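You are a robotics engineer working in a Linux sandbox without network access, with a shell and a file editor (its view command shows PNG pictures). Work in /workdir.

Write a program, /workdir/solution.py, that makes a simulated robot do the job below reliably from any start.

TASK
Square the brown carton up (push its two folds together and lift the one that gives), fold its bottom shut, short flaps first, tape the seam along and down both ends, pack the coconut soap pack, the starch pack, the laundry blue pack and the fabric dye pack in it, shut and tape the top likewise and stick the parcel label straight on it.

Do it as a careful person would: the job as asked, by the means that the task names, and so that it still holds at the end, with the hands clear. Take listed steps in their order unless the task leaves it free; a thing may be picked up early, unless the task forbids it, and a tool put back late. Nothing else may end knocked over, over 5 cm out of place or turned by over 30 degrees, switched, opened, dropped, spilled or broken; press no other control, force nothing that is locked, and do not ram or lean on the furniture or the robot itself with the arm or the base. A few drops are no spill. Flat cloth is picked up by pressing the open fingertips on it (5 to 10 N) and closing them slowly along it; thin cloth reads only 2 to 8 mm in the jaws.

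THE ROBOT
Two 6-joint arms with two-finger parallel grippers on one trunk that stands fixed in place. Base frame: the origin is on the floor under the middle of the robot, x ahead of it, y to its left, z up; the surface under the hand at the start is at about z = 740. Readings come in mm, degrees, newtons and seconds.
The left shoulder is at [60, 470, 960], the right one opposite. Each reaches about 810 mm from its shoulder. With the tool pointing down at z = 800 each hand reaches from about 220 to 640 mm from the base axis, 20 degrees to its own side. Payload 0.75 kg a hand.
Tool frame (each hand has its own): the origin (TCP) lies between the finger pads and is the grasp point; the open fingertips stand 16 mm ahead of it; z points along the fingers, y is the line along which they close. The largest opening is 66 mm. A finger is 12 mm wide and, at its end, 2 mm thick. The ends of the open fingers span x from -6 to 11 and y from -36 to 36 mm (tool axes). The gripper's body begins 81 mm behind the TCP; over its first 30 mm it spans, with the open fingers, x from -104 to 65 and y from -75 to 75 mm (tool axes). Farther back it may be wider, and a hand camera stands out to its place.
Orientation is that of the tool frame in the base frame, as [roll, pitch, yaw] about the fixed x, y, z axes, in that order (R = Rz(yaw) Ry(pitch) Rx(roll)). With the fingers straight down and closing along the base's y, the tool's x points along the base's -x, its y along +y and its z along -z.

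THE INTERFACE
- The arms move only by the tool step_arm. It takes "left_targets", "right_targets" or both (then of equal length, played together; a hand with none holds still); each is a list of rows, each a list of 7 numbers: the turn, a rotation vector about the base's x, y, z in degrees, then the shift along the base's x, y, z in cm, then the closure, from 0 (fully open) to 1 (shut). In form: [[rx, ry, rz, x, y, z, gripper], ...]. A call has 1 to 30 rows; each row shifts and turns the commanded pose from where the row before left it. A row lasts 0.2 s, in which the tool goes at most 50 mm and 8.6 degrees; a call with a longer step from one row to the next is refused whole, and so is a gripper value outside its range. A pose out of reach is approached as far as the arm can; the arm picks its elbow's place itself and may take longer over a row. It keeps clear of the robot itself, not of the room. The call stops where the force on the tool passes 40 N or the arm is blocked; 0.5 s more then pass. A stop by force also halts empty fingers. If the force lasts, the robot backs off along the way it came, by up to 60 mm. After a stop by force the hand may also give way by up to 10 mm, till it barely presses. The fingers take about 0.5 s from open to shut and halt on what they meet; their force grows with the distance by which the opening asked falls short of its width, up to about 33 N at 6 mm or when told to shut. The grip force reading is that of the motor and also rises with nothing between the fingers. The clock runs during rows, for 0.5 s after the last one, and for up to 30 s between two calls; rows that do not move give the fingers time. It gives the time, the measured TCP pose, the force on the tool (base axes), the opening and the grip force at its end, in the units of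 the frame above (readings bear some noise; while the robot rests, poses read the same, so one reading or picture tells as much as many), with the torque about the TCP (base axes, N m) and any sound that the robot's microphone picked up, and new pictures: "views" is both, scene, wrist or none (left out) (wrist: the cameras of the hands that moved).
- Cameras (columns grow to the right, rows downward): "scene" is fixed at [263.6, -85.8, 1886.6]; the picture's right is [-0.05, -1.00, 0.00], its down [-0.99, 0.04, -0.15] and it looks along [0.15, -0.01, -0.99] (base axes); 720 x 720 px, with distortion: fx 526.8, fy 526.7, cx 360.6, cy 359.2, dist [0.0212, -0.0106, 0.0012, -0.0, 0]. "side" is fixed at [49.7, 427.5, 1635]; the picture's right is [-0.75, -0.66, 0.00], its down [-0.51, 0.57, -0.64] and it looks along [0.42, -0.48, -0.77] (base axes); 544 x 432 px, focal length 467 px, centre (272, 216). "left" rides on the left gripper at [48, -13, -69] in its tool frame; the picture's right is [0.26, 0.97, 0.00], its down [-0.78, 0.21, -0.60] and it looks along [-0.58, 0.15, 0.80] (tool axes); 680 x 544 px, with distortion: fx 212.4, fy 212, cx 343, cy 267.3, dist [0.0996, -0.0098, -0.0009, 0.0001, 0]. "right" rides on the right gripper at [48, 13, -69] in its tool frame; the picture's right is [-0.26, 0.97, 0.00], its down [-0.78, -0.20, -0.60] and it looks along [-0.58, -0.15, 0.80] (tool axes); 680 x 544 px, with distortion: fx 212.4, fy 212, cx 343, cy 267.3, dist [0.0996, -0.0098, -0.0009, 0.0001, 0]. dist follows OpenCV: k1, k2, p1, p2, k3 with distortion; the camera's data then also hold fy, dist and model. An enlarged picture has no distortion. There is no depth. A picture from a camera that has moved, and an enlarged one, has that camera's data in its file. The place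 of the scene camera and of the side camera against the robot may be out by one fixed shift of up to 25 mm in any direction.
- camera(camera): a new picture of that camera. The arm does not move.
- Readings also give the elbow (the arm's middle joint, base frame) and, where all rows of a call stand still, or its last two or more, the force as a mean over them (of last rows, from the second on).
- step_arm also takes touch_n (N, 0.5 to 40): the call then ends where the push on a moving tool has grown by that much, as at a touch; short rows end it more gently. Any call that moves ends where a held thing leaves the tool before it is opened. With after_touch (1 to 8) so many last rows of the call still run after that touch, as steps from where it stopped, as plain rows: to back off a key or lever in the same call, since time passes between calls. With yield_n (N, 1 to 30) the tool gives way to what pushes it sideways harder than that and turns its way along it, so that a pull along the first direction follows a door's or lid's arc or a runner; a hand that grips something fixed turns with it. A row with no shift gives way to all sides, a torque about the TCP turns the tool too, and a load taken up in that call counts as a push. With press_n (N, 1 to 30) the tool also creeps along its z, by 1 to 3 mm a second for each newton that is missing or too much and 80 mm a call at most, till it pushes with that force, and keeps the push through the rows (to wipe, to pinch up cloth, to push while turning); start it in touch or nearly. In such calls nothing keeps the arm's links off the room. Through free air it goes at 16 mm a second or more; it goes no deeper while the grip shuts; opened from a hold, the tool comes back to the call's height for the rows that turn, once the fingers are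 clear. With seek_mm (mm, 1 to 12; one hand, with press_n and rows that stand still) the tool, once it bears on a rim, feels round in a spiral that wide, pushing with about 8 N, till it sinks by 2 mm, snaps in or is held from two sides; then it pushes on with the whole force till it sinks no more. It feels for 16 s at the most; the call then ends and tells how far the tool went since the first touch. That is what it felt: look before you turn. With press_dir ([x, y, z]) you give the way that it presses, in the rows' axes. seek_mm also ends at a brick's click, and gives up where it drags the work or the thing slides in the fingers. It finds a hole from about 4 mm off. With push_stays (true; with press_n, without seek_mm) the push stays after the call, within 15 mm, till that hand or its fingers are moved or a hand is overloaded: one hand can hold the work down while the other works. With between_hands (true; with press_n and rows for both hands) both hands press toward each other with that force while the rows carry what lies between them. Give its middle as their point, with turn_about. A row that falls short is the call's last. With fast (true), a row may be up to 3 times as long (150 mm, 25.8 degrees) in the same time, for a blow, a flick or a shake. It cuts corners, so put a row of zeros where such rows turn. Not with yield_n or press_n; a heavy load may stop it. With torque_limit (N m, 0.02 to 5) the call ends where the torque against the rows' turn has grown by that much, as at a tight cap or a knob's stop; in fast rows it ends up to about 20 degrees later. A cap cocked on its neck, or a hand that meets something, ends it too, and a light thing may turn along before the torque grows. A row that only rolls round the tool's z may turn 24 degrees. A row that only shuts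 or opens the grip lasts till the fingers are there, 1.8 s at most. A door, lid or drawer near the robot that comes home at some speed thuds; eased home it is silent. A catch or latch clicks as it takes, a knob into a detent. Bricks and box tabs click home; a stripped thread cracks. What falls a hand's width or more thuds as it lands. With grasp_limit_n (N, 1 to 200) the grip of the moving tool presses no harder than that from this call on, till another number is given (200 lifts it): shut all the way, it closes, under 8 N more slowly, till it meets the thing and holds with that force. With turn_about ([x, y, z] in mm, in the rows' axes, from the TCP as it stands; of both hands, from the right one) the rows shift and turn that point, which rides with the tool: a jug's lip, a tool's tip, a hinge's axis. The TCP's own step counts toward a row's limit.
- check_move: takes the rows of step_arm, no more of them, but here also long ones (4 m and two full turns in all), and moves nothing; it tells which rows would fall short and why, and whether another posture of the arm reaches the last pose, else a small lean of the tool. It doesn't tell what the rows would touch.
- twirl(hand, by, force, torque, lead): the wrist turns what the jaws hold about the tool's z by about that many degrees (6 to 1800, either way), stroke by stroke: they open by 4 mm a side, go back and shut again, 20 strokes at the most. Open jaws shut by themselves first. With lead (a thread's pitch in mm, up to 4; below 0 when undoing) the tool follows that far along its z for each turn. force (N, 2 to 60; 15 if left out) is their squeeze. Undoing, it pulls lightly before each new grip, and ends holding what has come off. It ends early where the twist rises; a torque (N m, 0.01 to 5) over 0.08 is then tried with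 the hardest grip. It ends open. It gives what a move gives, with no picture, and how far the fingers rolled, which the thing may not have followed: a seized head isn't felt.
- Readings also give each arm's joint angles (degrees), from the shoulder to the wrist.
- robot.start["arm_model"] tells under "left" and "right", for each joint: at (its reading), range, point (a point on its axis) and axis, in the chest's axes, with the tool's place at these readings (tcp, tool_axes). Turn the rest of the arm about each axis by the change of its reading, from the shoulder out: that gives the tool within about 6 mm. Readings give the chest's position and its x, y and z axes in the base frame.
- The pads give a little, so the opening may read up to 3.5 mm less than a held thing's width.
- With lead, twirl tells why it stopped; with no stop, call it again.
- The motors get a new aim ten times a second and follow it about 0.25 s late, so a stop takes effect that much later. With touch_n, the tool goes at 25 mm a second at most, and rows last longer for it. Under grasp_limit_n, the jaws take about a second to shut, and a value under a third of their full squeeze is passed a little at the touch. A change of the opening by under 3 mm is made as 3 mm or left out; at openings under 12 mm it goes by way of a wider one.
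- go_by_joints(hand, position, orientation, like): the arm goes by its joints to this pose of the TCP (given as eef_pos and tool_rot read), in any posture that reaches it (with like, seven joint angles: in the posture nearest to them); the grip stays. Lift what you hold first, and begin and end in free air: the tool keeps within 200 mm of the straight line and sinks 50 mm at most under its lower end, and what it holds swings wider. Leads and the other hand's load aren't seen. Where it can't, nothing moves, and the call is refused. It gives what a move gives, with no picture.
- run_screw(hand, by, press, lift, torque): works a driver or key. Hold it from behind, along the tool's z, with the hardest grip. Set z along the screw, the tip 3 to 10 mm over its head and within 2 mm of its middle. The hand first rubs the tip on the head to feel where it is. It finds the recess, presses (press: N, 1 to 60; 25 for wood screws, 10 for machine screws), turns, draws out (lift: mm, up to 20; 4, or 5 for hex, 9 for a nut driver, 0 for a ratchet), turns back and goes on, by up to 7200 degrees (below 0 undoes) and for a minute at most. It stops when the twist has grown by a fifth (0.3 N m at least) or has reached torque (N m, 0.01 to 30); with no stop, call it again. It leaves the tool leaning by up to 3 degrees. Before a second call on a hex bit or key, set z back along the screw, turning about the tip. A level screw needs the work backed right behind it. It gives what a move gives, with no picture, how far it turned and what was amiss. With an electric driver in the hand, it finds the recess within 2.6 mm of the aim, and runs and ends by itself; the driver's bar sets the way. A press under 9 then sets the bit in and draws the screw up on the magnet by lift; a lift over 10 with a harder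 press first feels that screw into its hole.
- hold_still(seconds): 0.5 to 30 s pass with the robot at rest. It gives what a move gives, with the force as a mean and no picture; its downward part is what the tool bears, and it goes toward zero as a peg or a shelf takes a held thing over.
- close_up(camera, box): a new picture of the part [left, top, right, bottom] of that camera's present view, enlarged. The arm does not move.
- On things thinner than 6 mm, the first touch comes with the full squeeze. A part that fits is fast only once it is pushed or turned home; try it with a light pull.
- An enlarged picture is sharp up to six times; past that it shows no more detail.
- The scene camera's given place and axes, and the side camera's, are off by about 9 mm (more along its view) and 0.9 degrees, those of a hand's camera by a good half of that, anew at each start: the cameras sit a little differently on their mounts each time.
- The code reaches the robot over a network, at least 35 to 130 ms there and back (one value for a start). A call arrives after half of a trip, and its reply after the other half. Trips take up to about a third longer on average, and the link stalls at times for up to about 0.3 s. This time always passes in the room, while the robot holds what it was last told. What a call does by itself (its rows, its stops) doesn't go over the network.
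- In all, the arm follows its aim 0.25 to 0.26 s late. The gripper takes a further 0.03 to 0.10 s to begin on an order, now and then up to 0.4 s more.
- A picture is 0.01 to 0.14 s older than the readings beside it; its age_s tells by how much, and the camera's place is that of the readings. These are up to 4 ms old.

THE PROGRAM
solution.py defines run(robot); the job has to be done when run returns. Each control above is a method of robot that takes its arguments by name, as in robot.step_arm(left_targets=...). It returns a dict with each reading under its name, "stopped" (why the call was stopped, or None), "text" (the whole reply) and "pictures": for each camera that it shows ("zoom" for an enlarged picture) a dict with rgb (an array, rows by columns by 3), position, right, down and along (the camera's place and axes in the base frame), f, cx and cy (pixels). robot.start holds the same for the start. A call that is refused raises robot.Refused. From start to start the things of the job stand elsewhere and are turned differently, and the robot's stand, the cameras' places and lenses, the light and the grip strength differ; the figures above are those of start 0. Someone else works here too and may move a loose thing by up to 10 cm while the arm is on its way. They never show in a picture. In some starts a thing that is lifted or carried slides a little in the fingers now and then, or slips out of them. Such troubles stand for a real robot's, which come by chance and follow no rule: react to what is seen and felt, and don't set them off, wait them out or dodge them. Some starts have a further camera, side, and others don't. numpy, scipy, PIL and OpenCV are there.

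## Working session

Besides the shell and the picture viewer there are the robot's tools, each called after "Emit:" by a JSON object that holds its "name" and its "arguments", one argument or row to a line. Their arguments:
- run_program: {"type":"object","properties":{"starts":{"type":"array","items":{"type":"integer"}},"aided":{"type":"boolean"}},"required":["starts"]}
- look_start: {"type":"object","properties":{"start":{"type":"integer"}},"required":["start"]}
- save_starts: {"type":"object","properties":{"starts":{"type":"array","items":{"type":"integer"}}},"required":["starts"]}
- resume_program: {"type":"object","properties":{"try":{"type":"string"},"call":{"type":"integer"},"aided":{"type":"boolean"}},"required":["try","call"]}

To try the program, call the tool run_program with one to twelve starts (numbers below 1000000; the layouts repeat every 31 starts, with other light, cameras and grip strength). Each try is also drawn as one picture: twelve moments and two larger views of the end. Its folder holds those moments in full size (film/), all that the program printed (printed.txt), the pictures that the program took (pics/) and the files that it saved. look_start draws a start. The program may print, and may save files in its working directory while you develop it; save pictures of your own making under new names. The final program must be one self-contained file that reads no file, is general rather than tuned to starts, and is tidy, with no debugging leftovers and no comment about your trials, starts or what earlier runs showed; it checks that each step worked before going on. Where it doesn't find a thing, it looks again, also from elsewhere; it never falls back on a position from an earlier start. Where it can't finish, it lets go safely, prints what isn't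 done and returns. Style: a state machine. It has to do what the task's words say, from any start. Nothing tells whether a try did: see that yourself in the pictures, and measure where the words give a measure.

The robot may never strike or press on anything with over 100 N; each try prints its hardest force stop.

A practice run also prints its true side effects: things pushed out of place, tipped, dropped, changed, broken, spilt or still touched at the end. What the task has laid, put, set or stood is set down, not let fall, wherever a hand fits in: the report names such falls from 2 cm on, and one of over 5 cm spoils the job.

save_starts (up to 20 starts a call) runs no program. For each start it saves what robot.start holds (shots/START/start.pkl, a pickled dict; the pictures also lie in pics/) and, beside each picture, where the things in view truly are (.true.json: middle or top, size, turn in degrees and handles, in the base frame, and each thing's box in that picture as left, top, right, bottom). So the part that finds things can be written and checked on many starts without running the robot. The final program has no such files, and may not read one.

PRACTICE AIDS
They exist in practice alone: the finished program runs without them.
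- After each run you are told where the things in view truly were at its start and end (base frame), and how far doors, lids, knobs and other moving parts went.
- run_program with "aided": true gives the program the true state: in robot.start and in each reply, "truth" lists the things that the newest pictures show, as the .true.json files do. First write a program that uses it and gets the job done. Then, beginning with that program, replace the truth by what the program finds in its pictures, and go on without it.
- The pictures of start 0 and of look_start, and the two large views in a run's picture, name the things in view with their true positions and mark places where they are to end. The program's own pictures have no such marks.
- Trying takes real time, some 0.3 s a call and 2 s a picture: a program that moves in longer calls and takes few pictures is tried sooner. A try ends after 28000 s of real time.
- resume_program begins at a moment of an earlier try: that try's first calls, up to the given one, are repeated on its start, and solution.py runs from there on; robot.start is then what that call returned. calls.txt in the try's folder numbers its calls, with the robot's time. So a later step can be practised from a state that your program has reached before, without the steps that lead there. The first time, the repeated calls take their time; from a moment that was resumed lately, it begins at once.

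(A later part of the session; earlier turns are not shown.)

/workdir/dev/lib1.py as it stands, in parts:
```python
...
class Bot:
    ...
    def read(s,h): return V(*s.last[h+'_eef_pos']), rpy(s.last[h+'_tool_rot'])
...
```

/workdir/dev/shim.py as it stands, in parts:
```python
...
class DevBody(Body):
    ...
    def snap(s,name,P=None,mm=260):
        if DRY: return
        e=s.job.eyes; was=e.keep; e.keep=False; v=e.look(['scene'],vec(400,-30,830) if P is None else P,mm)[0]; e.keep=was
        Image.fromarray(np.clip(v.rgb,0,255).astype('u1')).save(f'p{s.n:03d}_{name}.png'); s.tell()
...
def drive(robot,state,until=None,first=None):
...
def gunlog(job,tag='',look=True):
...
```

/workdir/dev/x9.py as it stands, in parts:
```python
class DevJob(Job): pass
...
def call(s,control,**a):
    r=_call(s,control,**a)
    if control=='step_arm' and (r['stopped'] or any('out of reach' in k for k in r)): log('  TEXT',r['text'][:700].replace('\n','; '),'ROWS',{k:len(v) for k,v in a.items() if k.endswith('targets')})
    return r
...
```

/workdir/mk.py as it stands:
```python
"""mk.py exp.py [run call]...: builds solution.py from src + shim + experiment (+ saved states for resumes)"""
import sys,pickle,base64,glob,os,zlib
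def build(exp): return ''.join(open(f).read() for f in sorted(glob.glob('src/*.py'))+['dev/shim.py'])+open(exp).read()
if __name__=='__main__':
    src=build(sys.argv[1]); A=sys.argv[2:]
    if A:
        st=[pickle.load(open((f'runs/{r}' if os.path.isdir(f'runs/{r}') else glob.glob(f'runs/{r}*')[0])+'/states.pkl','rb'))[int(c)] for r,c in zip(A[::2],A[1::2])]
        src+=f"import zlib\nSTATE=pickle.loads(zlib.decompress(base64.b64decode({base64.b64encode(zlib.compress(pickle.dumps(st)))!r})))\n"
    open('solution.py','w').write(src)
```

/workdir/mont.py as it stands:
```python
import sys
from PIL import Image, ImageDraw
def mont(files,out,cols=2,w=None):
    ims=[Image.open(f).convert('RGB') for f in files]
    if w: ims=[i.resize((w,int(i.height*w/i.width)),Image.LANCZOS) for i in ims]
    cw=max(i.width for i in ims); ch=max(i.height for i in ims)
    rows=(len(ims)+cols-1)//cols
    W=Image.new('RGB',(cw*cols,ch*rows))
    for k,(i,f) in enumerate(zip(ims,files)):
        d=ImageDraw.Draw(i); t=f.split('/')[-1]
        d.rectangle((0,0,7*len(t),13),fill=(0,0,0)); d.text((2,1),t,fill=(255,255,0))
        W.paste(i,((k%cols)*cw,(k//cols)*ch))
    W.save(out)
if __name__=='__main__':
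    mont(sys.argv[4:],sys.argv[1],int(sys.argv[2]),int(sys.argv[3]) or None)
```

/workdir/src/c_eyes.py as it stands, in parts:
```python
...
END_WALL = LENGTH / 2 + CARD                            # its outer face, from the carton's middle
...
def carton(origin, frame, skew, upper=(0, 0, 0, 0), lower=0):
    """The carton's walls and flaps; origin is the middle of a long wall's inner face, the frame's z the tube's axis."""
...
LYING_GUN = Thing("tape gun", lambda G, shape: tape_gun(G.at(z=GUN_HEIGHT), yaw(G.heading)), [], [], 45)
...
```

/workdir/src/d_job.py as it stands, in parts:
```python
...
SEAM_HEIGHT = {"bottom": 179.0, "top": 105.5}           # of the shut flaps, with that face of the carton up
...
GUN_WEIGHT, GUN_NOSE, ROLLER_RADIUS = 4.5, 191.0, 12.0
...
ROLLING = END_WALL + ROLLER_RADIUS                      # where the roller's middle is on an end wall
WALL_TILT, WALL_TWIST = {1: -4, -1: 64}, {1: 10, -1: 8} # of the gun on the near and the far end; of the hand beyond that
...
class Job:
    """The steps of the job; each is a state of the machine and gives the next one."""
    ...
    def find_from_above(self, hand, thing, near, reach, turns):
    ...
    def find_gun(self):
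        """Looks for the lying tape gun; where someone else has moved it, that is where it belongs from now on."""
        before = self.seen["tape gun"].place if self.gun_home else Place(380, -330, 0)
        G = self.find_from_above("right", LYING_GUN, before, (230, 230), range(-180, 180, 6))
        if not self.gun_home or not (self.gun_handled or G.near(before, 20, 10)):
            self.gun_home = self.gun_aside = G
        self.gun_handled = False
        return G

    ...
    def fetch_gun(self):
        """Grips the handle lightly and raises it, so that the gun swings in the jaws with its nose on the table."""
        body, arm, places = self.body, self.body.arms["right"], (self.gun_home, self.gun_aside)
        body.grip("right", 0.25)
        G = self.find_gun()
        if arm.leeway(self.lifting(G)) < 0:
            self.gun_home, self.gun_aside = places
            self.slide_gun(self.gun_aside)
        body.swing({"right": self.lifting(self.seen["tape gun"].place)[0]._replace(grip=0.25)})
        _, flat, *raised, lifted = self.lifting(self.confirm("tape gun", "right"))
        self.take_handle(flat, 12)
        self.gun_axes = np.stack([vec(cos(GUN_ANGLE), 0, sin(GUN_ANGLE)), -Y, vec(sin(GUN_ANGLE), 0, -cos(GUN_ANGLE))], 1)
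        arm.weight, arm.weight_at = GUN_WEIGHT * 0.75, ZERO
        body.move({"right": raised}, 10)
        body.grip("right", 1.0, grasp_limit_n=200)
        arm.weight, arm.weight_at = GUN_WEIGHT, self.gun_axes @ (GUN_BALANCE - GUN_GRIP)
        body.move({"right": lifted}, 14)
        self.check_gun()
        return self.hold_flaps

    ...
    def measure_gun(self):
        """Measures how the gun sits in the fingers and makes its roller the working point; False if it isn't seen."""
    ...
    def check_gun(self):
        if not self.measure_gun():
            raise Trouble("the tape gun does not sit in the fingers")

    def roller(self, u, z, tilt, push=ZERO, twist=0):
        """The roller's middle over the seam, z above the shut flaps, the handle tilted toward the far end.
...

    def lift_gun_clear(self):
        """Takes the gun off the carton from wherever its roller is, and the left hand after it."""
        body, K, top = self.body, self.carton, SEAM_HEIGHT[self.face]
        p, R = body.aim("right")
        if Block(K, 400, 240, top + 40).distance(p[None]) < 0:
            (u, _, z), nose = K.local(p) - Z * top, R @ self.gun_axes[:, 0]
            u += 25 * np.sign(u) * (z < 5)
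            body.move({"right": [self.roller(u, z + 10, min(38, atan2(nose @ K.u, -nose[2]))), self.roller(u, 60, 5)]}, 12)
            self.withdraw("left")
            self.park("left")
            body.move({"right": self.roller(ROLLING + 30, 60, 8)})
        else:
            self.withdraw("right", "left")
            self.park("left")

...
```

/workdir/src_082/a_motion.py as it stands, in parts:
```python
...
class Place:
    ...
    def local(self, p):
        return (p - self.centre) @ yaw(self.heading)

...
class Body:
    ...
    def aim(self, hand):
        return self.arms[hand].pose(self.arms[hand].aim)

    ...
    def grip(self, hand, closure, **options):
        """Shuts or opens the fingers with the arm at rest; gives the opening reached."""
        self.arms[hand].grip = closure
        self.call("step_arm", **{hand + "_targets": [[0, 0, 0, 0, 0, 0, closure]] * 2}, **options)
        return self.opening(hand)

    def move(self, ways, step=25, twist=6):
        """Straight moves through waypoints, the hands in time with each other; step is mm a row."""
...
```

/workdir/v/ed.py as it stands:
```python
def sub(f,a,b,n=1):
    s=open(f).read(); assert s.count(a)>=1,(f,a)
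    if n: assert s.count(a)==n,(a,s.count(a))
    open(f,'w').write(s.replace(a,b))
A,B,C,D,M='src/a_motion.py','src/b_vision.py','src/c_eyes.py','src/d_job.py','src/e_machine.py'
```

```bash
cd /workdir && cat dev/shim.py dev/x1.py dev/x9.py dev/x10.py; ls runs | tail -15; cat runs/082_start128/printed.txt
```

```text
# ================= dev shim
import pickle, re, time, base64, io, traceback
from PIL import Image
np.set_printoptions(precision=1,suppress=True,linewidth=160)
DRY=False
def log(*a):
    s=re.sub(r'\[ ','[',re.sub(r'  +',' ',' '.join(str(x) for x in a)))
    if DRY: DRYLOG.append(s); return
    with open('log.txt','a') as f: print(s,file=f)
GL=globals()
def light(t):
    try: return ('T',t.name,[type(c.cell_contents).__name__ for c in t.model.__closure__ or []])
    except Exception: return None
THINGS={}
def remember(f):
    def g(*a,**k):
        t=f(*a,**k); THINGS[id(t)]=(f.__name__,a,k,t); return t
    g.__name__=f.__name__; return g
for _n in ('lying','standing','lying_pack','flat_label','held_label'): GL[_n]=remember(GL[_n])
class Pk(pickle.Pickler):
    def persistent_id(s,o):
        if isinstance(o,Thing): return ('thing',)+THINGS[id(o)][:3] if id(o) in THINGS else ('name',[k for k,v in GL.items() if v is o][0])
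        if isinstance(o,type) and GL.get(o.__name__) is o: return ('name',o.__name__)
class Upk(pickle.Unpickler):
    def persistent_load(s,n): return GL[n[1]] if n[0]=='name' else GL[n[1]](*n[2],**n[3])
def dumps(o): f=io.BytesIO(); Pk(f).dump(o); return f.getvalue()
def brief(r): return {k:v for k,v in r.items() if k.startswith(('left_','right_')) or k=='t'}
class DevBody(Body):
    n=0; truth={}; job=None; quiet=False; cur=''
    def __getstate__(s): return {k:v for k,v in s.__dict__.items() if k not in('robot','reading','states')}
    def call(s,control,**a):
        r=Body.call(s,control,**a); s.n+=1; s.take(r)
        odd={k:v for k,v in r.items() if not k.startswith(('left_','right_','chest','stops so','head pan')) and 'allow a turn' not in k and k not in('t','text','pictures','truth') and v}
        if odd: log(f'  NOTE#{s.n}',str(odd)[:200])
        return r
    def take(s,r):
        if r.get('truth'): s.truth={**s.truth,**{t['name'].replace('brown carton','c').replace('blue tape ',''):dict(t,n=s.n) for t in r['truth']}}
    def mark(s,name):
        if DRY: return
        if not hasattr(s,'states'): s.states={}
        s.cur=name; s.stamp=s.reading['t']; s.stampq=s.joints('right'); s.states[s.n]=(name,dumps(s.job)); pickle.dump(s.states,open('states.pkl','wb')); log(f'== {name} @{s.n} t{s.reading["t"]:.0f}')
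    def play(s,paths):
        try: Body.play(s,paths)
        finally:
            if not DRY and not s.quiet and len(next(iter(paths.values())))>1: log(f"#{s.n}",*[f"{h[0]} p{s.pose(h)[0].round().astype(int)} e{s.miss(h).round().astype(int)} F{vec(*s.reading[h+'_contact_force']).round().astype(int)} g{s.opening(h):.0f}" for h in paths if np.linalg.norm(s.miss(h))>0 ])
        if not DRY and not s.quiet and s.cur in TRACE: TRACE[s.cur](s.job)
    def grip(s,h,c,**k):
        t=s.reading['t']; w=Body.grip(s,h,c,**k); log(f"#{s.n} grip {h[0]} {c:.2f} -> {w} F{s.reading[h+'_gripper_force']} {s.reading['t']-t:.1f}s"); return w
    def swing(s,*a,**k):
        was=s.quiet; s.quiet=True
        try: Body.swing(s,*a,**k)
        finally: s.quiet=was
    def snap(s,name,P=None,mm=260):
        if DRY: return
        e=s.job.eyes; was=e.keep; e.keep=False; v=e.look(['scene'],vec(400,-30,830) if P is None else P,mm)[0]; e.keep=was
        Image.fromarray(np.clip(v.rgb,0,255).astype('u1')).save(f'p{s.n:03d}_{name}.png'); s.tell()
    def flaps(s): return ' '.join(f"{k[2:].replace(' bottom','B').replace(' top','T').replace(' flap','').replace(' wall','W').replace('left','l').replace('right','r').replace('front','f').replace('back','b')}{v['now']:.0f}" for k,v in sorted(s.truth.items()) if 'now' in v and abs(v['now'])>4 and s.n-v['n']<4)
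    def tell(s):
        t=s.truth
        if t: log('  T',s.flaps(),*[(n,[int(x) for x in t[n]['centre']],t[n].get('yaw'),t[n].get('tilt')) for n in ('c','gun') if n in t])
    def frame(s):
        t=s.truth; c=vec(*t['c']['centre']); t={k:v for k,v in t.items() if t['c']['n']-v['n']<3}
        W=-unit(np.mean([x['axis'] for k,x in t.items() if k.endswith(' wall')],0))
        u=unit(np.mean([vec(*t['c '+k+' flap']['axis'])*g for k,g in (('front top',1),('front bottom',-1),('back top',-1),('back bottom',1)) if 'c '+k+' flap' in t],0))
        skew=np.mean([t[k]['now'] if 'left' in k or 'right' in k else 180-t[k]['now'] for k in t if k.endswith(' wall')])
        u=unit(u-W*(u@W)); return c,u,W,np.cross(u,W),skew
    def true_place(s,thing):
        t=s.truth
        if thing.name=='carton':
            if len(thing.usual)==1: return Place(*t['c']['centre'][:2],t['c']['yaw'])
            c,u,w,n,skew=s.frame(); return Place(*(c+n*76.75+u*75*cos(skew))[:2],wrap(atan2(u[1],u[0])+45,180)-45)
        if thing.name=='tape gun': return Place(*t['gun']['handles'][0][:2],t['gun']['yaw'])
        if thing.name=='label': return Place(*t['parcel label']['centre'][:2],t['parcel label']['yaw']+90)
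        return Place(*t[thing.name]['centre'][:2],t[thing.name]['yaw'])
class DevEyes(Eyes):
    keep=True
    def __getstate__(s):
        d=dict(s.__dict__); d['scene']=dict(s.scene,rgb=s.scene['rgb'].shape); del d['overview']; return d
    def view(s,camera,picture):
        v=Eyes.view(s,camera,picture); b=s.body
        if s.keep and not DRY and picture is not s.scene and s.greys:
            Image.fromarray(picture['rgb']).save(f'L{b.n:03d}_{camera}.png')
            with open('looks.pkl','ab') as f: pickle.dump((b.n,camera,{k:x for k,x in picture.items() if k!='rgb'},brief(b.reading),b.truth),f)
        return v
    def tell(s,tag,g):
        b=s.body; err=''
        try:
            T=b.true_place(g.thing)
            if hasattr(s,'gauge'): A,B=s.gauge; T=Place(*A.at(*B.local(T.centre)[:2])[:2],T.heading+A.heading-B.heading)
            err=f"err {T.local(g.place.centre)[:2]} {wrap(g.place.heading-T.heading,180):.1f}"+(' | '+b.flaps() if g.thing.name=='carton' else '')
        except Exception: pass
        log(f"  {tag}#{b.n} {g.thing.name[:7]} {g.place.centre[:2].round().astype(int)} {g.place.heading:.0f} {np.round(g.shape).astype(int) if len(g.shape) else ''} s{g.support:.2f} d{g.doubt:.1f}",err)
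    def locate(s,*a):
        s.inner=True; g=Eyes.locate(s,*a); s.inner=False; s.tell('see',g); return g
    def refine(s,*a):
        g=Eyes.refine(s,*a)
        if not getattr(s,'inner',0): s.tell('conf',g)
        return g
    def adjust(s,K,views,edges):
        r=Eyes.adjust(s,K,views,edges); log(f'  cal {r[0]:.2f} n{len(edges)}',*[x for a in s.body.arms.values() for x in (a.offset,a.shift)],s.scene_error)
        if s.body.truth: s.gauge=r[1],s.body.true_place(lying(2)); log('  gauge',(s.gauge[0].centre-s.gauge[1].centre)[:2],round(s.gauge[0].heading-s.gauge[1].heading,1))
        return r
    def tape_contrast(s,view,K,end,h):
        r=Eyes.tape_contrast(s,view,K,end,h); log('  taped',end,h,round(r,3),'foot',round(Eyes.tape_contrast(s,view,K,end,32),3)); return r
    def gun_in_hand(s,hold):
        r=Eyes.gun_in_hand(s,hold); b=s.body; tr=''
        if 'gun' in b.truth and b.truth['gun']['n']==b.n:
            t=b.truth['gun']; p,R=b.pose('right'); p=p-R@b.arms['right'].point; H=R.T@(vec(*t['handles'][0])-p); d=R.T@(vec(*t['centre'])-vec(*t['handles'][0]))
            tr=f"true {H} {atan2(d[2],d[0]):.1f} side {atan2(d[1],np.hypot(d[0],d[2]))+10.5:.1f}"
        log(f'  inhand#{b.n}',r and f"{r[0]} {atan2(r[1][2,0],r[1][0,0]):.1f} side {90-np.degrees(np.arccos(r[1][1,0])):.1f}",tr); return r
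Body_,Eyes_=Body,Eyes
def boot(robot,state):
    if state:
        def off(c):
            b=c[1].body; b.reading=robot.start
            if hasattr(b,'stamp'): return abs(b.stamp-robot.start['t'])+np.abs(b.stampq-b.joints('right')).sum()
            return sum(np.abs(b.arms[h].aim-b.joints(h)).sum() for h in HANDS)
        Arm.load=[]; name,job=min([(n,Upk(io.BytesIO(d)).load()) for n,d in state],key=off); b=job.body; b.robot=robot; b.reading=robot.start; e=job.eyes
        e.scene['rgb']=np.zeros(e.scene['rgb'],'u1'); e.overview=e.view('scene',e.scene)
        if not hasattr(job,'done'):
            job.done=set(STEPS[:3] +STEPS[3:3+len(job.packed)] if job.face=='top' else STEPS[:2]); job.gun_home=job.seen['tape gun'].place; job.gun_handled=True; job.taping=False
            for a in b.arms.values(): a.load=[]; a.adrift=False
        return job,name
    job=DevJob.__new__(DevJob); b=DevBody(robot); b.job=job; b.take(robot.start); e=DevEyes(b)
    GL['Body'],GL['Eyes']=lambda r:b,lambda x:e
    try: job.__init__(robot)
    finally: GL['Body'],GL['Eyes']=Body_,Eyes_
    return job,'get_ready'
class Stop(Exception): pass
def drive(robot,state,until=None,first=None):
    job,name=boot(robot,state); b=job.body
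    def marked(f):
        def g(self,*a):
            b.mark(f.__name__ if not a else f'{f.__name__}:{a[0].__name__}')
            if until and until(self,f.__name__): raise Stop
            try: return f(self,*a)
            except Trouble as e:
                log('TROUBLE',f.__name__,e); b.snap('trouble',mm=330); raise
        g.__name__=f.__name__; return g
    for n in STATES: setattr(DevJob,n,marked(getattr(DevJob,n)))
    name=first or name
    try: work(job,job.recover(getattr(job,name[8:])) if name.startswith('recover:') else getattr(job,name))
    except Stop: pass
    except Exception: log('CRASH',traceback.format_exc()[-600:])
    b.mark('end'); log('UNDONE',[x for x in STEPS if x not in job.done]); b.snap('end',mm=200); return job
STATES='get_ready calibrate survey size_up make_room square stand_up fold_short_flaps fold_long_flaps fetch_gun hold_flaps start_tape round_edge shift_hold tape_seam tape_far_end cut_tape clear_seam lay_gun_down tidy_gun check_seam turn_over check_turn replace_carton spread_flaps fetch_pack stow_pack fetch_label lay_label press_label recover give_up'.split()
STATE=None; TRACE={}
def gunlog(job,tag='',look=True):
    b=job.body
    if look: e=job.eyes; e.keep=False; v=e.look(['scene'],job.carton.at(z=150),230)[0]; e.keep=True; Image.fromarray(np.clip(v.rgb,0,255).astype('u1')).save(f'g{b.n:03d}.png')
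    g=b.truth['gun']; K=b.true_place(standing('top',0,0)); top=SEAM_HEIGHT[job.face]
    H,C=K.local(vec(*g['handles'][0])),K.local(vec(*g['centre'])); d=C-H; T=atan2(d[0],-d[2])-10.5
    r=H+vec(235*sin(T)-33*cos(T),d[1]*2.5,-235*cos(T)-33*sin(T)-top)
    p,R=b.pose('right'); A=job.carton.local(p)-Z*top; gx=R@job.gun_axes[:,0]
    log('  G',tag,'true',r.round(),round(T),'arm',A.round(),round(atan2(gx@job.carton.u,-gx[2])),'K',job.carton.local(K.centre)[:2].round(),round(K.heading-job.carton.heading),'g',b.opening('right'),'side',round(atan2(d[1],np.hypot(d[0],d[2]))),'tip',round(atan2(b.frame()[2]@K.u,abs(b.frame()[2][2])),1))
class DevJob(Job): pass
def run(robot): drive(robot,STATE)
class DevJob(Job): pass
_tell=DevBody.tell
def tell(s):
    _tell(s); t=s.truth
    log('  H',*[x for h in HANDS for x in (s.pose(h)[0].round(),s.joints(h).round(),vec(*s.reading[h+'_contact_force']).round(),s.opening(h))])
    log('  P',*[(k[:7],[int(x) for x in v['centre']],v.get('yaw'),v.get('tilt')) for k,v in t.items() if k.endswith('pack') and v['n']==s.n], t.get('gun',{}).get('handles'))
DevBody.tell=tell
_call=DevBody.call
def call(s,control,**a):
    r=_call(s,control,**a)
    if control=='step_arm' and (r['stopped'] or any('out of reach' in k for k in r)): log('  TEXT',r['text'][:700].replace('\n','; '),'ROWS',{k:len(v) for k,v in a.items() if k.endswith('targets')})
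    return r
DevBody.call=call
def run(robot): drive(robot,STATE)
class DevJob(Job): pass
_tell=DevBody.tell
def tell(s):
    _tell(s); t=s.truth
    log('  H',*[x for h in HANDS for x in (s.pose(h)[0].round(),s.joints(h).round(),vec(*s.reading[h+'_contact_force']).round(),s.opening(h))])
    log('  P',*[(k[:7],[int(x) for x in v['centre']],v.get('yaw'),v.get('tilt')) for k,v in t.items() if k.endswith('pack') and v['n']==s.n], t.get('gun',{}).get('handles'))
DevBody.tell=tell
_call=DevBody.call
def call(s,control,**a):
    r=_call(s,control,**a)
    if control=='step_arm' and (r['stopped'] or any('out of reach' in k for k in r)): log('  TEXT',r['text'][:700].replace('\n','; '),'ROWS',{k:len(v) for k,v in a.items() if k.endswith('targets')})
    return r
DevBody.call=call
def run(robot): drive(robot,STATE,until=lambda j,n:n=='turn_over')
081_start117
081_start119
081_start121
082_start124
082_start125
082_start126
082_start127
082_start128
082_start129
082_start130
082_start131
082_start132
082_start133
082_start134
082_start135
square: the carton did not stay square.
start_tape: stopped in row 15 (right hand): the held thing left the tool; the commanded pose is now the measured one.
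tidy_gun: the tape gun can't be made out.
tidy_gun: the tape gun can't be made out.
tidy_gun: the tape gun can't be made out.
tidy_gun: the tape gun can't be made out.
Not done: tape the bottom; pack the coconut soap pack; pack the starch pack; pack the laundry blue pack; pack the fabric dye pack; fold the top shut; tape the top; put the tape gun back; stick the label on.
```

```bash
cd /workdir && python3 - <<'E'
exec(open('v/ed.py').read())
sub(D,'''        G = self.find_from_above("right", LYING_GUN, before, (230, 230), range(-180, 180, 6))
''','''        try:
            G = self.find_from_above("right", LYING_GUN, before, (230, 230), range(-180, 180, 6))
        except Trouble:
            G = self.find_from_above("right", LYING_GUN, self.carton or before, (330, 330), range(-180, 180, 6))
''')
sub(D,'''            self.measure_gun()
            landing =''','''            self.check_gun()
            landing =''')
sub(D,'''    def lift_gun_clear(self):
        """Takes the gun off the carton from wherever its roller is, and the left hand after it."""
        body, K, top = self.body, self.carton, SEAM_HEIGHT[self.face]
        p, R = body.aim("right")
''','''    def seat_gun(self):
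        """Where the gun has slid down in the fingers by the near wall, stands it on the table and slides them after it."""
        body, top = self.body, SEAM_HEIGHT[self.face]
        u, n, z = self.carton.local(body.aim("right")[0])
        if END_WALL < u < ROLLING + 40 and abs(n) < 40 and z < top and not self.measure_gun():
            body.grip("right", 1.0, grasp_limit_n=8)
            body.move({"right": self.roller(ROLLING + 14, ROLLER_RADIUS - top, WALL_TILT[1])}, 8)
            body.grip("right", 1.0, grasp_limit_n=200)
            self.measure_gun()

    def lift_gun_clear(self):
        """Takes the gun off the carton from wherever its roller is, and the left hand after it."""
        body, K, top = self.body, self.carton, SEAM_HEIGHT[self.face]
        self.seat_gun()
        p, R = body.aim("right")
''')
E
cat > dev/x11.py <<'E'
exec_=None
E
python3 - <<'E'
s=open('/workdir/dev/x9.py').read()
s=s.replace("class DevJob(Job): pass\n",'''class DevJob(Job):
    slipped=False
    def roll_wall(s,end,a,b_):
        b=s.body
        if end==1 and not s.slipped and SLIP(s):
            s.slipped=True
            b.call('step_arm',right_targets=[[0,0,0,0,0,0,0.6]]*3); b.grip('right',1.0); b.snap('slipped',mm=330); gunlog(s,'slipped')
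        return Job.roll_wall(s,end,a,b_)
    def seat_gun(s):
        try: Job.seat_gun(s)
        finally: s.body.snap('seated',mm=330); gunlog(s,'seated')
SLIP=lambda s: True
''').replace("drive(robot,STATE)","drive(robot,STATE,until=lambda j,n:n in('turn_over','fetch_label'))")
open('/workdir/dev/x11.py','w').write(s)
E
ls runs | grep -v "^082" | tail -40 | tr '\n' ' '; for r in runs/08[01]_*; do echo $r; grep "== start_tape" $r/log.txt; done; grep -l "fetch_label" runs/07*/log.txt | tail -5
```

```text
074_start97 074_start98 074_start99 075_start103 075_start93 075_start94 075_start96 076_start93 077_start93 078_start93 079_start105 079_start106 079_start107 079_start108 079_start109 079_start110 079_start111 079_start112 079_start113 079_start114 079_start115 079_start116 080_start105 080_start106 080_start107 080_start110 080_start112 080_start117 080_start118 080_start119 080_start120 080_start121 080_start122 080_start123 081_start104 081_start105 081_start110 081_start117 081_start119 081_start121 runs/080_start105
== start_tape @166 t332
== start_tape @402 t790
runs/080_start106
== start_tape @152 t326
== start_tape @389 t786
runs/080_start107
== start_tape @171 t354
== start_tape @400 t818
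runs/080_start110
== start_tape @167 t346
== start_tape @404 t812
runs/080_start112
== start_tape @155 t312
== start_tape @381 t776
runs/080_start117
== start_tape @158 t328
== start_tape @398 t797
runs/080_start118
== start_tape @162 t340
== start_tape @402 t816
runs/080_start119
== start_tape @233 t463
== start_tape @481 t948
runs/080_start120
== start_tape @157 t330
== start_tape @408 t823
== start_tape @477 t953
runs/080_start121
== start_tape @149 t313
== start_tape @409 t805
runs/080_start122
== start_tape @151 t314
== start_tape @377 t760
runs/080_start123
== start_tape @149 t310
== start_tape @388 t774
runs/081_start104
== start_tape @150 t307
runs/081_start105
== start_tape @155 t315
runs/081_start110
== start_tape @168 t342
runs/081_start117
== start_tape @154 t320
runs/081_start119
== start_tape @165 t337
runs/081_start121
== start_tape @153 t311
```

```bash
cd /workdir && python3 mk.py dev/x11.py 080_start121 149 && python3 -m py_compile solution.py
```

```text
(no output)
```

Emit:
{"name": "resume_program", "arguments": {
  "try": "080_start121",
  "call": 149,
  "aided": true
}}

```text
start 121: the program ran to its end; ended at 527 s after 121 calls; force stops 0; side effects: none; picture: runs/084_start121/film.png
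truly, at the start (base frame, mm): brown carton middle [436.0, 77.0, 742.0], turned -101.0 degrees; coconut soap pack middle [565.0, 369.0, 762.0], turned -178.0 degrees; brown carton inside top [393.0, 86.0, 818.0], turned -101.0 degrees; starch pack middle [562.0, 457.0, 761.0], turned -178.0 degrees; laundry blue pack middle [438.0, 363.0, 759.0], turned -178.0 degrees; fabric dye pack middle [434.0, 451.0, 758.0], turned -178.0 degrees; parcel label middle [406.0, -469.0, 815.0], turned -73.0 degrees; brown carton back bottom flap middle [320.0, -52.0, 751.0], turned to 0.0 degrees (shut 90.0, open 0.0); brown carton back wall middle [407.0, -70.0, 751.0], turned to 178.0 degrees (shut 90.0, open 0.0); goods tray middle [500.0, 410.0, 745.0], turned 92.0 degrees; brown carton front bottom flap middle [349.0, 95.0, 742.0], turned to 0.0 degrees (shut 90.0, open 0.0); brown carton back top flap middle [494.0, -87.0, 751.0], turned to 0.0 degrees (shut 90.0, open 0.0); brown carton left bottom flap middle [360.0, 128.0, 748.0], turned to 0.0 degrees (shut 90.0, open 0.0); brown carton left wall middle [443.0, 112.0, 748.0], turned to 2.0 degrees (shut 90.0, open 0.0); brown carton front top flap middle [523.0, 60.0, 742.0], turned to 0.0 degrees (shut 90.0, open 0.0); brown carton left top flap middle [526.0, 95.0, 748.0], turned to 0.0 degrees (shut 90.0, open 0.0)
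truly, at the end (base frame, mm): brown carton middle [334.0, -99.0, 866.0], turned -31.0 degrees; coconut soap pack middle [565.0, 369.0, 762.0], turned -178.0 degrees; brown carton inside top [374.0, -34.0, 911.0], turned -31.0 degrees; starch pack middle [562.0, 457.0, 761.0], turned -178.0 degrees; laundry blue pack middle [438.0, 363.0, 759.0], turned -178.0 degrees; fabric dye pack middle [434.0, 451.0, 758.0], turned -178.0 degrees; parcel label middle [406.0, -469.0, 815.0], turned -73.0 degrees; label feeder middle [431.0, -462.0, 777.0], turned -73.0 degrees; brown carton back bottom flap middle [394.0, 0.0, 916.0], turned to 91.3 degrees (shut 90.0, open 0.0); brown carton left bottom flap middle [310.0, 6.0, 903.0], turned to 105.7 degrees (shut 90.0, open 0.0); brown carton back wall middle [414.0, 32.0, 866.0], turned to 89.9 degrees (shut 90.0, open 0.0); brown carton left wall middle [279.0, 25.0, 866.0], turned to 90.1 degrees (shut 90.0, open 0.0); brown carton front bottom flap middle [354.0, -67.0, 916.0], turned to 91.2 degrees (shut 90.0, open 0.0); blue tape gun middle [509.0, -274.0, 769.0], turned 13.0 degrees; brown carton right bottom flap middle [438.0, -73.0, 903.0], turned to 105.1 degrees (shut 90.0, open 0.0); brown carton right wall middle [470.0, -92.0, 866.0], turned to 90.1 degrees (shut 90.0, open 0.0)
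truly, parts that move: brown carton back bottom flap turns from 90 (shut) to 0 (open) degrees: 0 at the start, -7.6 to 91.3 on the way, 91.3 at the end; brown carton back wall turns from 90 (shut) to 0 (open) degrees: 178 at the start, 45 to 178 on the way, 89.9 at the end; brown carton front bottom flap turns from 90 (shut) to 0 (open) degrees: 0 at the start, -1.5 to 91.3 on the way, 91.2 at the end; brown carton back top flap turns from 90 (shut) to 0 (open) degrees: 0 at the start, -2.1 to 1.5 on the way, 1.2 at the end; brown carton left bottom flap turns from 90 (shut) to 0 (open) degrees: 0 at the start, 0 to 162.9 on the way, 105.7 at the end; brown carton left wall turns from 90 (shut) to 0 (open) degrees: 2 at the start, 2 to 135 on the way, 90.1 at the end; brown carton front top flap turns from 90 (shut) to 0 (open) degrees: 0 at the start, -0.2 to 3.2 on the way, 0.6 at the end; brown carton left top flap turns from 90 (shut) to 0 (open) degrees: 0 at the start, 0 to 0 on the way, -0 at the end
start_tape: the tape gun does not sit in the fingers.
```

```bash
cd /workdir; cut -c1-190 runs/084_start121/log.txt | head -70; ls runs/084_start121/ | grep -v "^L" | tr '\n' ' '
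```

```text
== start_tape @149 t313
 inhand#151 [-32.8 0. -39.6] 37.9 side 0.0 true [-30.4 2.1 -42.3] 36.7 side -0.2
#152 r p[497 -113 865] e[0 -2 0] F[3 2 3] g22
 NOTE#155 {'heard': 'thud'}
#156 grip r 1.00 -> 21.9 F33.0 1.1s
 T bB91 bW89 fB91 lB102 lW91 rB101 rW91 ('c', [334, -105, 866], -33.0, 90) ('gun', [537, -136, 888], 164.0, 89)
 H [383. -38. 922.] [66. 28. 86. -44. 34. 63.] [-3. 2. 26.] 32.7 [501. -112. 868.] [26. 19. 82. 44. 43. -54.] [2. 0. 1.] 21.9
 P ('coconut', [565, 369, 762], -178.0, 0) ('starch ', [562, 457, 761], -178.0, 0) ('laundry', [438, 363, 759], -178.0, 0) ('fabric ', [434, 451, 758], -178.0, 0) [[532.0, -130.0, 983.0]]
 G slipped true [123. 5. -166.] -6 arm [143. 2. -51.] -4 K [-2. -6.] -1 g 21.9 side -1 tip 0.0
 inhand#159 None 
TROUBLE start_tape the tape gun does not sit in the fingers
 T bB91 bW89 fB91 lB102 lW91 rB101 rW91 ('c', [334, -106, 866], -33.0, 90) ('gun', [537, -136, 888], 164.0, 89)
 H [383. -38. 922.] [66. 28. 86. -44. 34. 63.] [-3. 2. 26.] 32.7 [501. -112. 868.] [26. 19. 82. 44. 43. -54.] [2. 0. 1.] 21.9
 P ('coconut', [565, 369, 762], -178.0, 0) ('starch ', [562, 457, 761], -178.0, 0) ('laundry', [438, 363, 759], -178.0, 0) ('fabric ', [434, 451, 758], -178.0, 0) [[532.0, -130.0, 983.0]]
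== recover:start_tape @160 t324
 inhand#161 None 
#162 grip r 1.00 -> 22.4 F8.2 2.8s
#163 r p[515 -103 782] e[18 8 30] F[9 1 14] g24
#164 grip r 1.00 -> 23.2 F30.8 1.0s
 inhand#165 None true [-10.8 -1.8 -9.8] 29.8 side 6.6
 T bB91 bW89 fB91 lB102 lW91 rB101 rW91 ('c', [334, -106, 866], -33.0, 90) ('gun', [546, -139, 882], 164.0, 87)
 H [384. -38. 923.] [66. 28. 86. -44. 34. 63.] [-2. 1. 26.] 32.7 [513. -101. 781.] [26. 25. 92. 68. 32. -81.] [7. -2. 14.] 23.2
 P ('coconut', [565, 369, 762], -178.0, 0) ('starch ', [562, 457, 761], -178.0, 0) ('laundry', [438, 363, 759], -178.0, 0) ('fabric ', [434, 451, 758], -178.0, 0) [[549.0, -135.0, 977.0]]
 G seated true [121. 4. -167.] -11 arm [147. 17. -138.] -4 K [-1. -7.] -1 g 23.2 side -3 tip 0.0
#168 r p[518 -124 972] e[0 0 -7] F[-2 -3 -13] g22
#169 l p[361 -25 1011] e[-2 0 1] F[0 1 -6] g34
== lay_gun_down @171 t345
 inhand#172 None true [-11.3 0.5 -9.5] 31.2 side 2.4
#174 r p[520 -282 862] e[5 1 10] F[8 4 3] g22
#175 r p[483 -292 757] e[10 3 11] F[3 2 19] g22
#176 grip r 0.25 -> 49.7 F0.0 1.1s
#177 r p[476 -293 869] e[2 2 2] F[-1 -1 -8] g50
== tidy_gun @177 t359
 see#180 tape gu [458 -297] 13 s0.96 d0.2 err [0.4 -0.4] -0.7
 conf#182 tape gu [458 -298] 13 s0.91 d0.3 err [0.6 -1.1] -0.2
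#183 r p[518 -287 748] e[2 -3 1] F[4 2 4] g50
#187 grip r 0.52 -> 31.6 F0.8 1.1s
#188 grip r 1.00 -> 21.9 F33.0 1.2s
#189 r p[475 -291 747] e[1 4 0] F[12 5 -7] g22
#190 grip r 0.40 -> 39.7 F0.0 1.5s
#191 r p[473 -288 866] e[-1 7 -1] F[-1 -1 -8] g40
 see#194 tape gu [417 -304] 13 s0.97 d0.2 err [0.6 -0.6] -0.2
== check_seam @194 t382
 see#198 carton [376 -35] -32 [91 55 97 53 101] s0.94 d0.1 err [-0.8 -2.6] 0.2 | bB54 bW90 fB54 lB99 lW90 rB101 rW90
== fetch_gun @198 t388
#199 grip r 0.25 -> 49.7 F0.0 2.8s
 see#202 tape gu [417 -304] 13 s0.96 d0.2 err [0.1 -0.4] 0.0
 conf#204 tape gu [417 -305] 14 s1.00 d0.2 err [0.6 -1.5] 0.4
#205 r p[475 -285 746] e[-1 6 -1] F[-2 0 9] g50
#209 grip r 0.52 -> 31.9 F0.1 1.2s
#210 grip r 1.00 -> 22.1 F9.8 1.7s
#211 r p[512 -281 854] e[-5 -1 2] F[-17 -6 -4] g22
#212 grip r 1.00 -> 21.9 F32.2 0.9s
#213 r p[550 -279 956] e[-2 0 4] F[-23 -8 -10] g22
 inhand#214 [-31.1 0. -36.1] 36.6 side 0.0 true [-38.6 2.7 -36. ] 36.9 side 0.2
== hold_flaps @214 t416
 conf#217 carton [376 -33] -33 [92 55 99 50 99] s0.75 d0.4 err [-2.5 -0.9] -1.0 | bB54 bW90 fB54 lB99 lW90 rB101 rW90
#218 l p[384 -37 968] e[3 1 2] F[1 -3 4] g56
#222 l p[378 -39 922] e[-3 -1 -1] F[-2 -2 26] g32
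== start_tape @222 t427
 inhand#224 [-29.6 0. -37.7] 37.7 side 0.0 true [-26.9 2.4 -40.9] 36.9 side -0.5
#225 r p[489 -109 868] e[-5 1 3] F[3 1 2] g22
 inhand#228 [-29.5 0. -37.7] 37.7 side 0.0 true [-26.3 1.5 -42. ] 37.2 side -0.0
#229 r p[467 -92 873] e[10 -6 -3] F[-11 -8 -7] g23
 NOTE#230 {'heard': 'rip, rip, rip'}
#230 r p[464 -92 915] e[8 -6 -5] F[3 -3 -14] g23
== round_edge @230 t443
 NOTE#231 {'heard': 'rip'}
#231 r p[453 -84 938] e[-1 0 -3] F[17 11 2] g22
 NOTE#232 {'heard': 'rip'}
calls.txt film film.png g158.png g167.png log.txt looks.pkl p157_slipped.png p160_trouble.png p166_seated.png p270_end.png pics printed.txt solution.py states.pkl 
```

```bash
cd /workdir && cut -c1-150 runs/084_start121/log.txt | tail -22; python3 mk.py dev/x1.py && timeout 200 python3 dev/fake.py 15 | tail -3; cp -r src src_085; cat src/*.py > solution.py; python3 -m py_compile solution.py; python3 mont.py v/a.png 3 420 runs/084_start121/p157_slipped.png runs/084_start121/p166_seated.png runs/084_start121/p270_end.png
```

```text
#247 r p[252 42 966] e[-1 -1 -3] F[-1 1 -12] g22
#248 l p[365 43 952] e[1 3 0] F[0 -1 -7] g0
#249 l p[344 88 1012] e[-3 0 0] F[9 -9 0] g0
#251 r p[508 -118 954] e[0 0 0] F[-16 -7 -12] g22
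== lay_gun_down @251 t488
 inhand#252 [-27.2 0. -35.9] 36.9 side 0.0 true [-23.3 -0.8 -39.4] 36.4 side 2.4
#254 r p[519 -284 857] e[4 -1 5] F[4 2 -2] g22
#255 r p[477 -297 747] e[3 -2 2] F[3 1 13] g22
#256 grip r 0.25 -> 50.0 F0.0 1.2s
#257 r p[476 -297 866] e[2 -2 -1] F[0 -1 -8] g50
== tidy_gun @257 t502
 see#260 tape gu [428 -307] 13 s0.96 d0.2 err [0.8 -0.8] -0.5
== check_seam @260 t508
 see#264 carton [379 -31] -30 [90 87 90 86 90] s0.90 d0.2 err [0.5 -1. ] 1.1 | bB91 bW90 fB91 lB106 lW90 rB105 rW90
 taped -1 145.0 0.825 foot 0.035
 taped 1 145.0 0.229 foot 0.063
== turn_over @269 t527
== end @269 t527
UNDONE ['pack the coconut soap pack', 'pack the starch pack', 'pack the laundry blue pack', 'pack the fabric dye pack', 'fold the top shut', 'tape the
 T bB91 bW90 fB91 lB106 lW90 rB105 rW90 ('c', [334, -99, 866], -31.0, 90) ('gun', [509, -274, 769], 13.0, 0)
 H [365. 265. 1114.] [7. -13. 108. 52. 78. -89.] [-9. -1. -6.] 0.0 [343. -401. 1043.] [-21. -10. 120. 50. 94. 63.] [11. -3. 0.] 50.0
 P ('coconut', [565, 369, 762], -178.0, 0) ('starch ', [562, 457, 761], -178.0, 0) ('laundry', [438, 363, 759], -178.0, 0) ('fabric ', [434, 451, 758]
== end @498 t900
UNDONE []
cpu 30.631853580474854
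```

View /workdir/v/a.png

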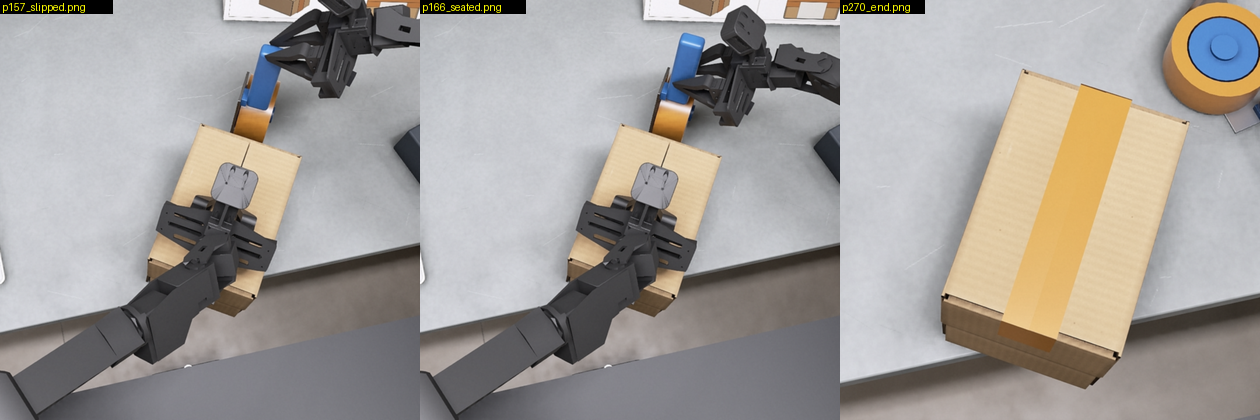

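Emit:
{"name": "run_program", "arguments": {
  "starts": [136,137,138,139,140,141,142,143,144,145,146,147],
  "aided": false
}}

```text
start 136: the program ran to its end; ended at 994 s after 504 calls; force stops 0; side effects: none; picture: runs/085_start136/film.png
truly, at the start (base frame, mm): brown carton middle [427.0, -72.0, 742.0], turned -73.0 degrees; coconut soap pack middle [553.0, 184.0, 762.0], turned 144.0 degrees; brown carton inside top [384.0, -85.0, 818.0], turned -73.0 degrees; starch pack middle [604.0, 255.0, 761.0], turned 144.0 degrees; laundry blue pack middle [449.0, 259.0, 759.0], turned 144.0 degrees; fabric dye pack middle [500.0, 330.0, 758.0], turned 144.0 degrees; parcel label middle [459.0, -578.0, 815.0], turned -97.0 degrees; brown carton back bottom flap middle [385.0, -241.0, 751.0], turned to 0.0 degrees (shut 90.0, open 0.0); brown carton left wall middle [417.0, -39.0, 748.0], turned to 2.0 degrees (shut 90.0, open 0.0); brown carton left bottom flap middle [336.0, -63.0, 748.0], turned to 0.0 degrees (shut 90.0, open 0.0); brown carton back wall middle [470.0, -216.0, 751.0], turned to 178.0 degrees (shut 90.0, open 0.0); brown carton front bottom flap middle [342.0, -98.0, 742.0], turned to 0.0 degrees (shut 90.0, open 0.0); brown carton left top flap middle [498.0, -14.0, 748.0], turned to 0.0 degrees (shut 90.0, open 0.0); brown carton back top flap middle [555.0, -190.0, 751.0], turned to 0.0 degrees (shut 90.0, open 0.0); brown carton front top flap middle [512.0, -47.0, 742.0], turned to 0.0 degrees (shut 90.0, open 0.0); goods tray middle [526.0, 257.0, 745.0], turned 54.0 degrees
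truly, at the end (base frame, mm): brown carton middle [331.0, -80.0, 792.0], turned 154.0 degrees; coconut soap pack middle [399.0, -74.0, 765.0], turned 159.0 degrees; brown carton inside top [364.0, -11.0, 748.0], turned 154.0 degrees; starch pack middle [430.0, -5.0, 764.0], turned 155.0 degrees; laundry blue pack middle [314.0, -18.0, 762.0], turned 154.0 degrees; fabric dye pack middle [341.0, 40.0, 761.0], turned 156.0 degrees; parcel label middle [372.0, 19.0, 845.0], turned -116.0 degrees; blue tape gun middle [433.0, -405.0, 769.0], turned 2.0 degrees; label feeder middle [485.0, -581.0, 777.0], turned -97.0 degrees; brown carton front top flap middle [347.0, -46.0, 843.0], turned to 90.3 degrees (shut 90.0, open 0.0); brown carton back top flap middle [382.0, 23.0, 843.0], turned to 90.3 degrees (shut 90.0, open 0.0); brown carton right top flap middle [298.0, 20.0, 839.0], turned to 90.0 degrees (shut 90.0, open 0.0); brown carton left top flap middle [431.0, -43.0, 839.0], turned to 90.0 degrees (shut 90.0, open 0.0); brown carton back wall middle [399.0, 57.0, 792.0], turned to 89.6 degrees (shut 90.0, open 0.0); goods tray middle [527.0, 257.0, 745.0], turned 54.0 degrees; brown carton left wall middle [466.0, -60.0, 792.0], turned to 90.4 degrees (shut 90.0, open 0.0)
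truly, parts that move: brown carton back bottom flap turns from 90 (shut) to 0 (open) degrees: 0 at the start, -7.4 to 90.8 on the way, 90 at the end; brown carton left wall turns from 90 (shut) to 0 (open) degrees: 2 at the start, 2 to 135 on the way, 90.4 at the end; brown carton left bottom flap turns from 90 (shut) to 0 (open) degrees: 0 at the start, 0 to 165 on the way, 89.7 at the end; brown carton back wall turns from 90 (shut) to 0 (open) degrees: 178 at the start, 45 to 178 on the way, 89.6 at the end; brown carton front bottom flap turns from 90 (shut) to 0 (open) degrees: 0 at the start, -1.5 to 90.8 on the way, 90 at the end; brown carton left top flap turns from 90 (shut) to 0 (open) degrees: 0 at the start, 0 to 136.7 on the way, 90 at the end; brown carton back top flap turns from 90 (shut) to 0 (open) degrees: 0 at the start, -78.2 to 90.7 on the way, 90.3 at the end; brown carton front top flap turns from 90 (shut) to 0 (open) degrees: 0 at the start, -67.3 to 90.6 on the way, 90.3 at the end
fetch_pack: the fabric dye pack is not in the fingers.
The parcel is packed, taped and labelled.

start 137: the program ran to its end; ended at 955 s after 474 calls; force stops 0; side effects: none; picture: runs/085_start137/film.png
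truly, at the start (base frame, mm): brown carton middle [423.0, 9.0, 742.0], turned -109.0 degrees; coconut soap pack middle [547.0, 224.0, 762.0], turned -179.0 degrees; brown carton inside top [381.0, 24.0, 818.0], turned -109.0 degrees; starch pack middle [546.0, 312.0, 761.0], turned -179.0 degrees; laundry blue pack middle [419.0, 221.0, 759.0], turned -179.0 degrees; fabric dye pack middle [418.0, 309.0, 758.0], turned -179.0 degrees; parcel label middle [391.0, -489.0, 815.0], turned -90.0 degrees; brown carton back bottom flap middle [290.0, -103.0, 751.0], turned to 0.0 degrees (shut 90.0, open 0.0); brown carton back wall middle [373.0, -132.0, 751.0], turned to 178.0 degrees (shut 90.0, open 0.0); brown carton back top flap middle [457.0, -161.0, 751.0], turned to 0.0 degrees (shut 90.0, open 0.0); brown carton left bottom flap middle [354.0, 71.0, 748.0], turned to 0.0 degrees (shut 90.0, open 0.0); goods tray middle [483.0, 267.0, 745.0], turned 91.0 degrees; brown carton front bottom flap middle [339.0, 39.0, 742.0], turned to 0.0 degrees (shut 90.0, open 0.0); brown carton left wall middle [434.0, 43.0, 748.0], turned to 2.0 degrees (shut 90.0, open 0.0); brown carton front top flap middle [507.0, -20.0, 742.0], turned to 0.0 degrees (shut 90.0, open 0.0); brown carton left top flap middle [515.0, 15.0, 748.0], turned to 0.0 degrees (shut 90.0, open 0.0)
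truly, at the end (base frame, mm): brown carton middle [329.0, -87.0, 792.0], turned 153.0 degrees; coconut soap pack middle [397.0, -78.0, 765.0], turned 158.0 degrees; brown carton inside top [363.0, -18.0, 748.0], turned 153.0 degrees; starch pack middle [425.0, -12.0, 764.0], turned 157.0 degrees; laundry blue pack middle [308.0, -25.0, 762.0], turned 154.0 degrees; fabric dye pack middle [340.0, 34.0, 761.0], turned 153.0 degrees; parcel label middle [368.0, 14.0, 845.0], turned -116.0 degrees; label feeder middle [417.0, -489.0, 777.0], turned -90.0 degrees; blue tape gun middle [468.0, -334.0, 769.0], turned -4.0 degrees; brown carton front top flap middle [346.0, -53.0, 843.0], turned to 90.3 degrees (shut 90.0, open 0.0); brown carton back top flap middle [382.0, 16.0, 843.0], turned to 90.3 degrees (shut 90.0, open 0.0); goods tray middle [483.0, 267.0, 745.0], turned 91.0 degrees; brown carton left top flap middle [430.0, -51.0, 839.0], turned to 90.0 degrees (shut 90.0, open 0.0); brown carton right top flap middle [298.0, 14.0, 839.0], turned to 90.2 degrees (shut 90.0, open 0.0); brown carton back wall middle [399.0, 50.0, 792.0], turned to 89.4 degrees (shut 90.0, open 0.0); brown carton left wall middle [464.0, -69.0, 792.0], turned to 90.6 degrees (shut 90.0, open 0.0)
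truly, parts that move: brown carton back bottom flap turns from 90 (shut) to 0 (open) degrees: 0 at the start, -7.4 to 90.7 on the way, 90 at the end; brown carton back wall turns from 90 (shut) to 0 (open) degrees: 178 at the start, 45 to 178 on the way, 89.4 at the end; brown carton back top flap turns from 90 (shut) to 0 (open) degrees: 0 at the start, -79.6 to 90.6 on the way, 90.3 at the end; brown carton left bottom flap turns from 90 (shut) to 0 (open) degrees: 0 at the start, 0 to 164.5 on the way, 89.7 at the end; brown carton front bottom flap turns from 90 (shut) to 0 (open) degrees: 0 at the start, -1.5 to 90.7 on the way, 90 at the end; brown carton left wall turns from 90 (shut) to 0 (open) degrees: 2 at the start, 2 to 135 on the way, 90.6 at the end; brown carton front top flap turns from 90 (shut) to 0 (open) degrees: 0 at the start, -68.3 to 90.7 on the way, 90.3 at the end; brown carton left top flap turns from 90 (shut) to 0 (open) degrees: 0 at the start, 0 to 136.7 on the way, 90 at the end
The parcel is packed, taped and labelled.

start 138: the program ran to its end; ended at 985 s after 501 calls; force stops 0; side effects: none; picture: runs/085_start138/film.png
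truly, at the start (base frame, mm): brown carton middle [446.0, 140.0, 742.0], turned -90.0 degrees; coconut soap pack middle [585.0, 378.0, 762.0], turned 131.0 degrees; brown carton inside top [401.0, 140.0, 818.0], turned -90.0 degrees; starch pack middle [651.0, 436.0, 761.0], turned 131.0 degrees; laundry blue pack middle [501.0, 474.0, 759.0], turned 131.0 degrees; fabric dye pack middle [567.0, 532.0, 758.0], turned 131.0 degrees; parcel label middle [420.0, -372.0, 815.0], turned -90.0 degrees; brown carton back bottom flap middle [357.0, -10.0, 751.0], turned to 0.0 degrees (shut 90.0, open 0.0); brown carton back wall middle [446.0, -10.0, 751.0], turned to 178.0 degrees (shut 90.0, open 0.0); brown carton front bottom flap middle [357.0, 140.0, 742.0], turned to 0.0 degrees (shut 90.0, open 0.0); brown carton left bottom flap middle [361.0, 175.0, 748.0], turned to 0.0 degrees (shut 90.0, open 0.0); brown carton left wall middle [446.0, 175.0, 748.0], turned to 2.0 degrees (shut 90.0, open 0.0); brown carton back top flap middle [535.0, -10.0, 751.0], turned to 0.0 degrees (shut 90.0, open 0.0); blue tape gun middle [451.0, -215.0, 769.0], turned 0.0 degrees; brown carton front top flap middle [535.0, 140.0, 742.0], turned to 0.0 degrees (shut 90.0, open 0.0); brown carton left top flap middle [531.0, 175.0, 748.0], turned to 0.0 degrees (shut 90.0, open 0.0)
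truly, at the end (base frame, mm): brown carton middle [347.0, -86.0, 792.0], turned 152.0 degrees; coconut soap pack middle [416.0, -76.0, 765.0], turned 155.0 degrees; brown carton inside top [383.0, -18.0, 748.0], turned 152.0 degrees; starch pack middle [445.0, -14.0, 764.0], turned 154.0 degrees; laundry blue pack middle [329.0, -23.0, 762.0], turned 153.0 degrees; fabric dye pack middle [360.0, 33.0, 761.0], turned 153.0 degrees; parcel label middle [401.0, 8.0, 845.0], turned 61.0 degrees; label feeder middle [445.0, -374.0, 777.0], turned -89.0 degrees; blue tape gun middle [454.0, -223.0, 769.0], turned 0.0 degrees; brown carton front top flap middle [365.0, -52.0, 843.0], turned to 90.3 degrees (shut 90.0, open 0.0); brown carton back top flap middle [402.0, 15.0, 843.0], turned to 90.3 degrees (shut 90.0, open 0.0); brown carton left top flap middle [449.0, -53.0, 839.0], turned to 90.0 degrees (shut 90.0, open 0.0); brown carton right top flap middle [318.0, 16.0, 839.0], turned to 90.0 degrees (shut 90.0, open 0.0); brown carton back wall middle [420.0, 49.0, 792.0], turned to 89.5 degrees (shut 90.0, open 0.0); brown carton left wall middle [482.0, -71.0, 792.0], turned to 90.5 degrees (shut 90.0, open 0.0); brown carton right wall middle [285.0, 34.0, 792.0], turned to 90.5 degrees (shut 90.0, open 0.0)
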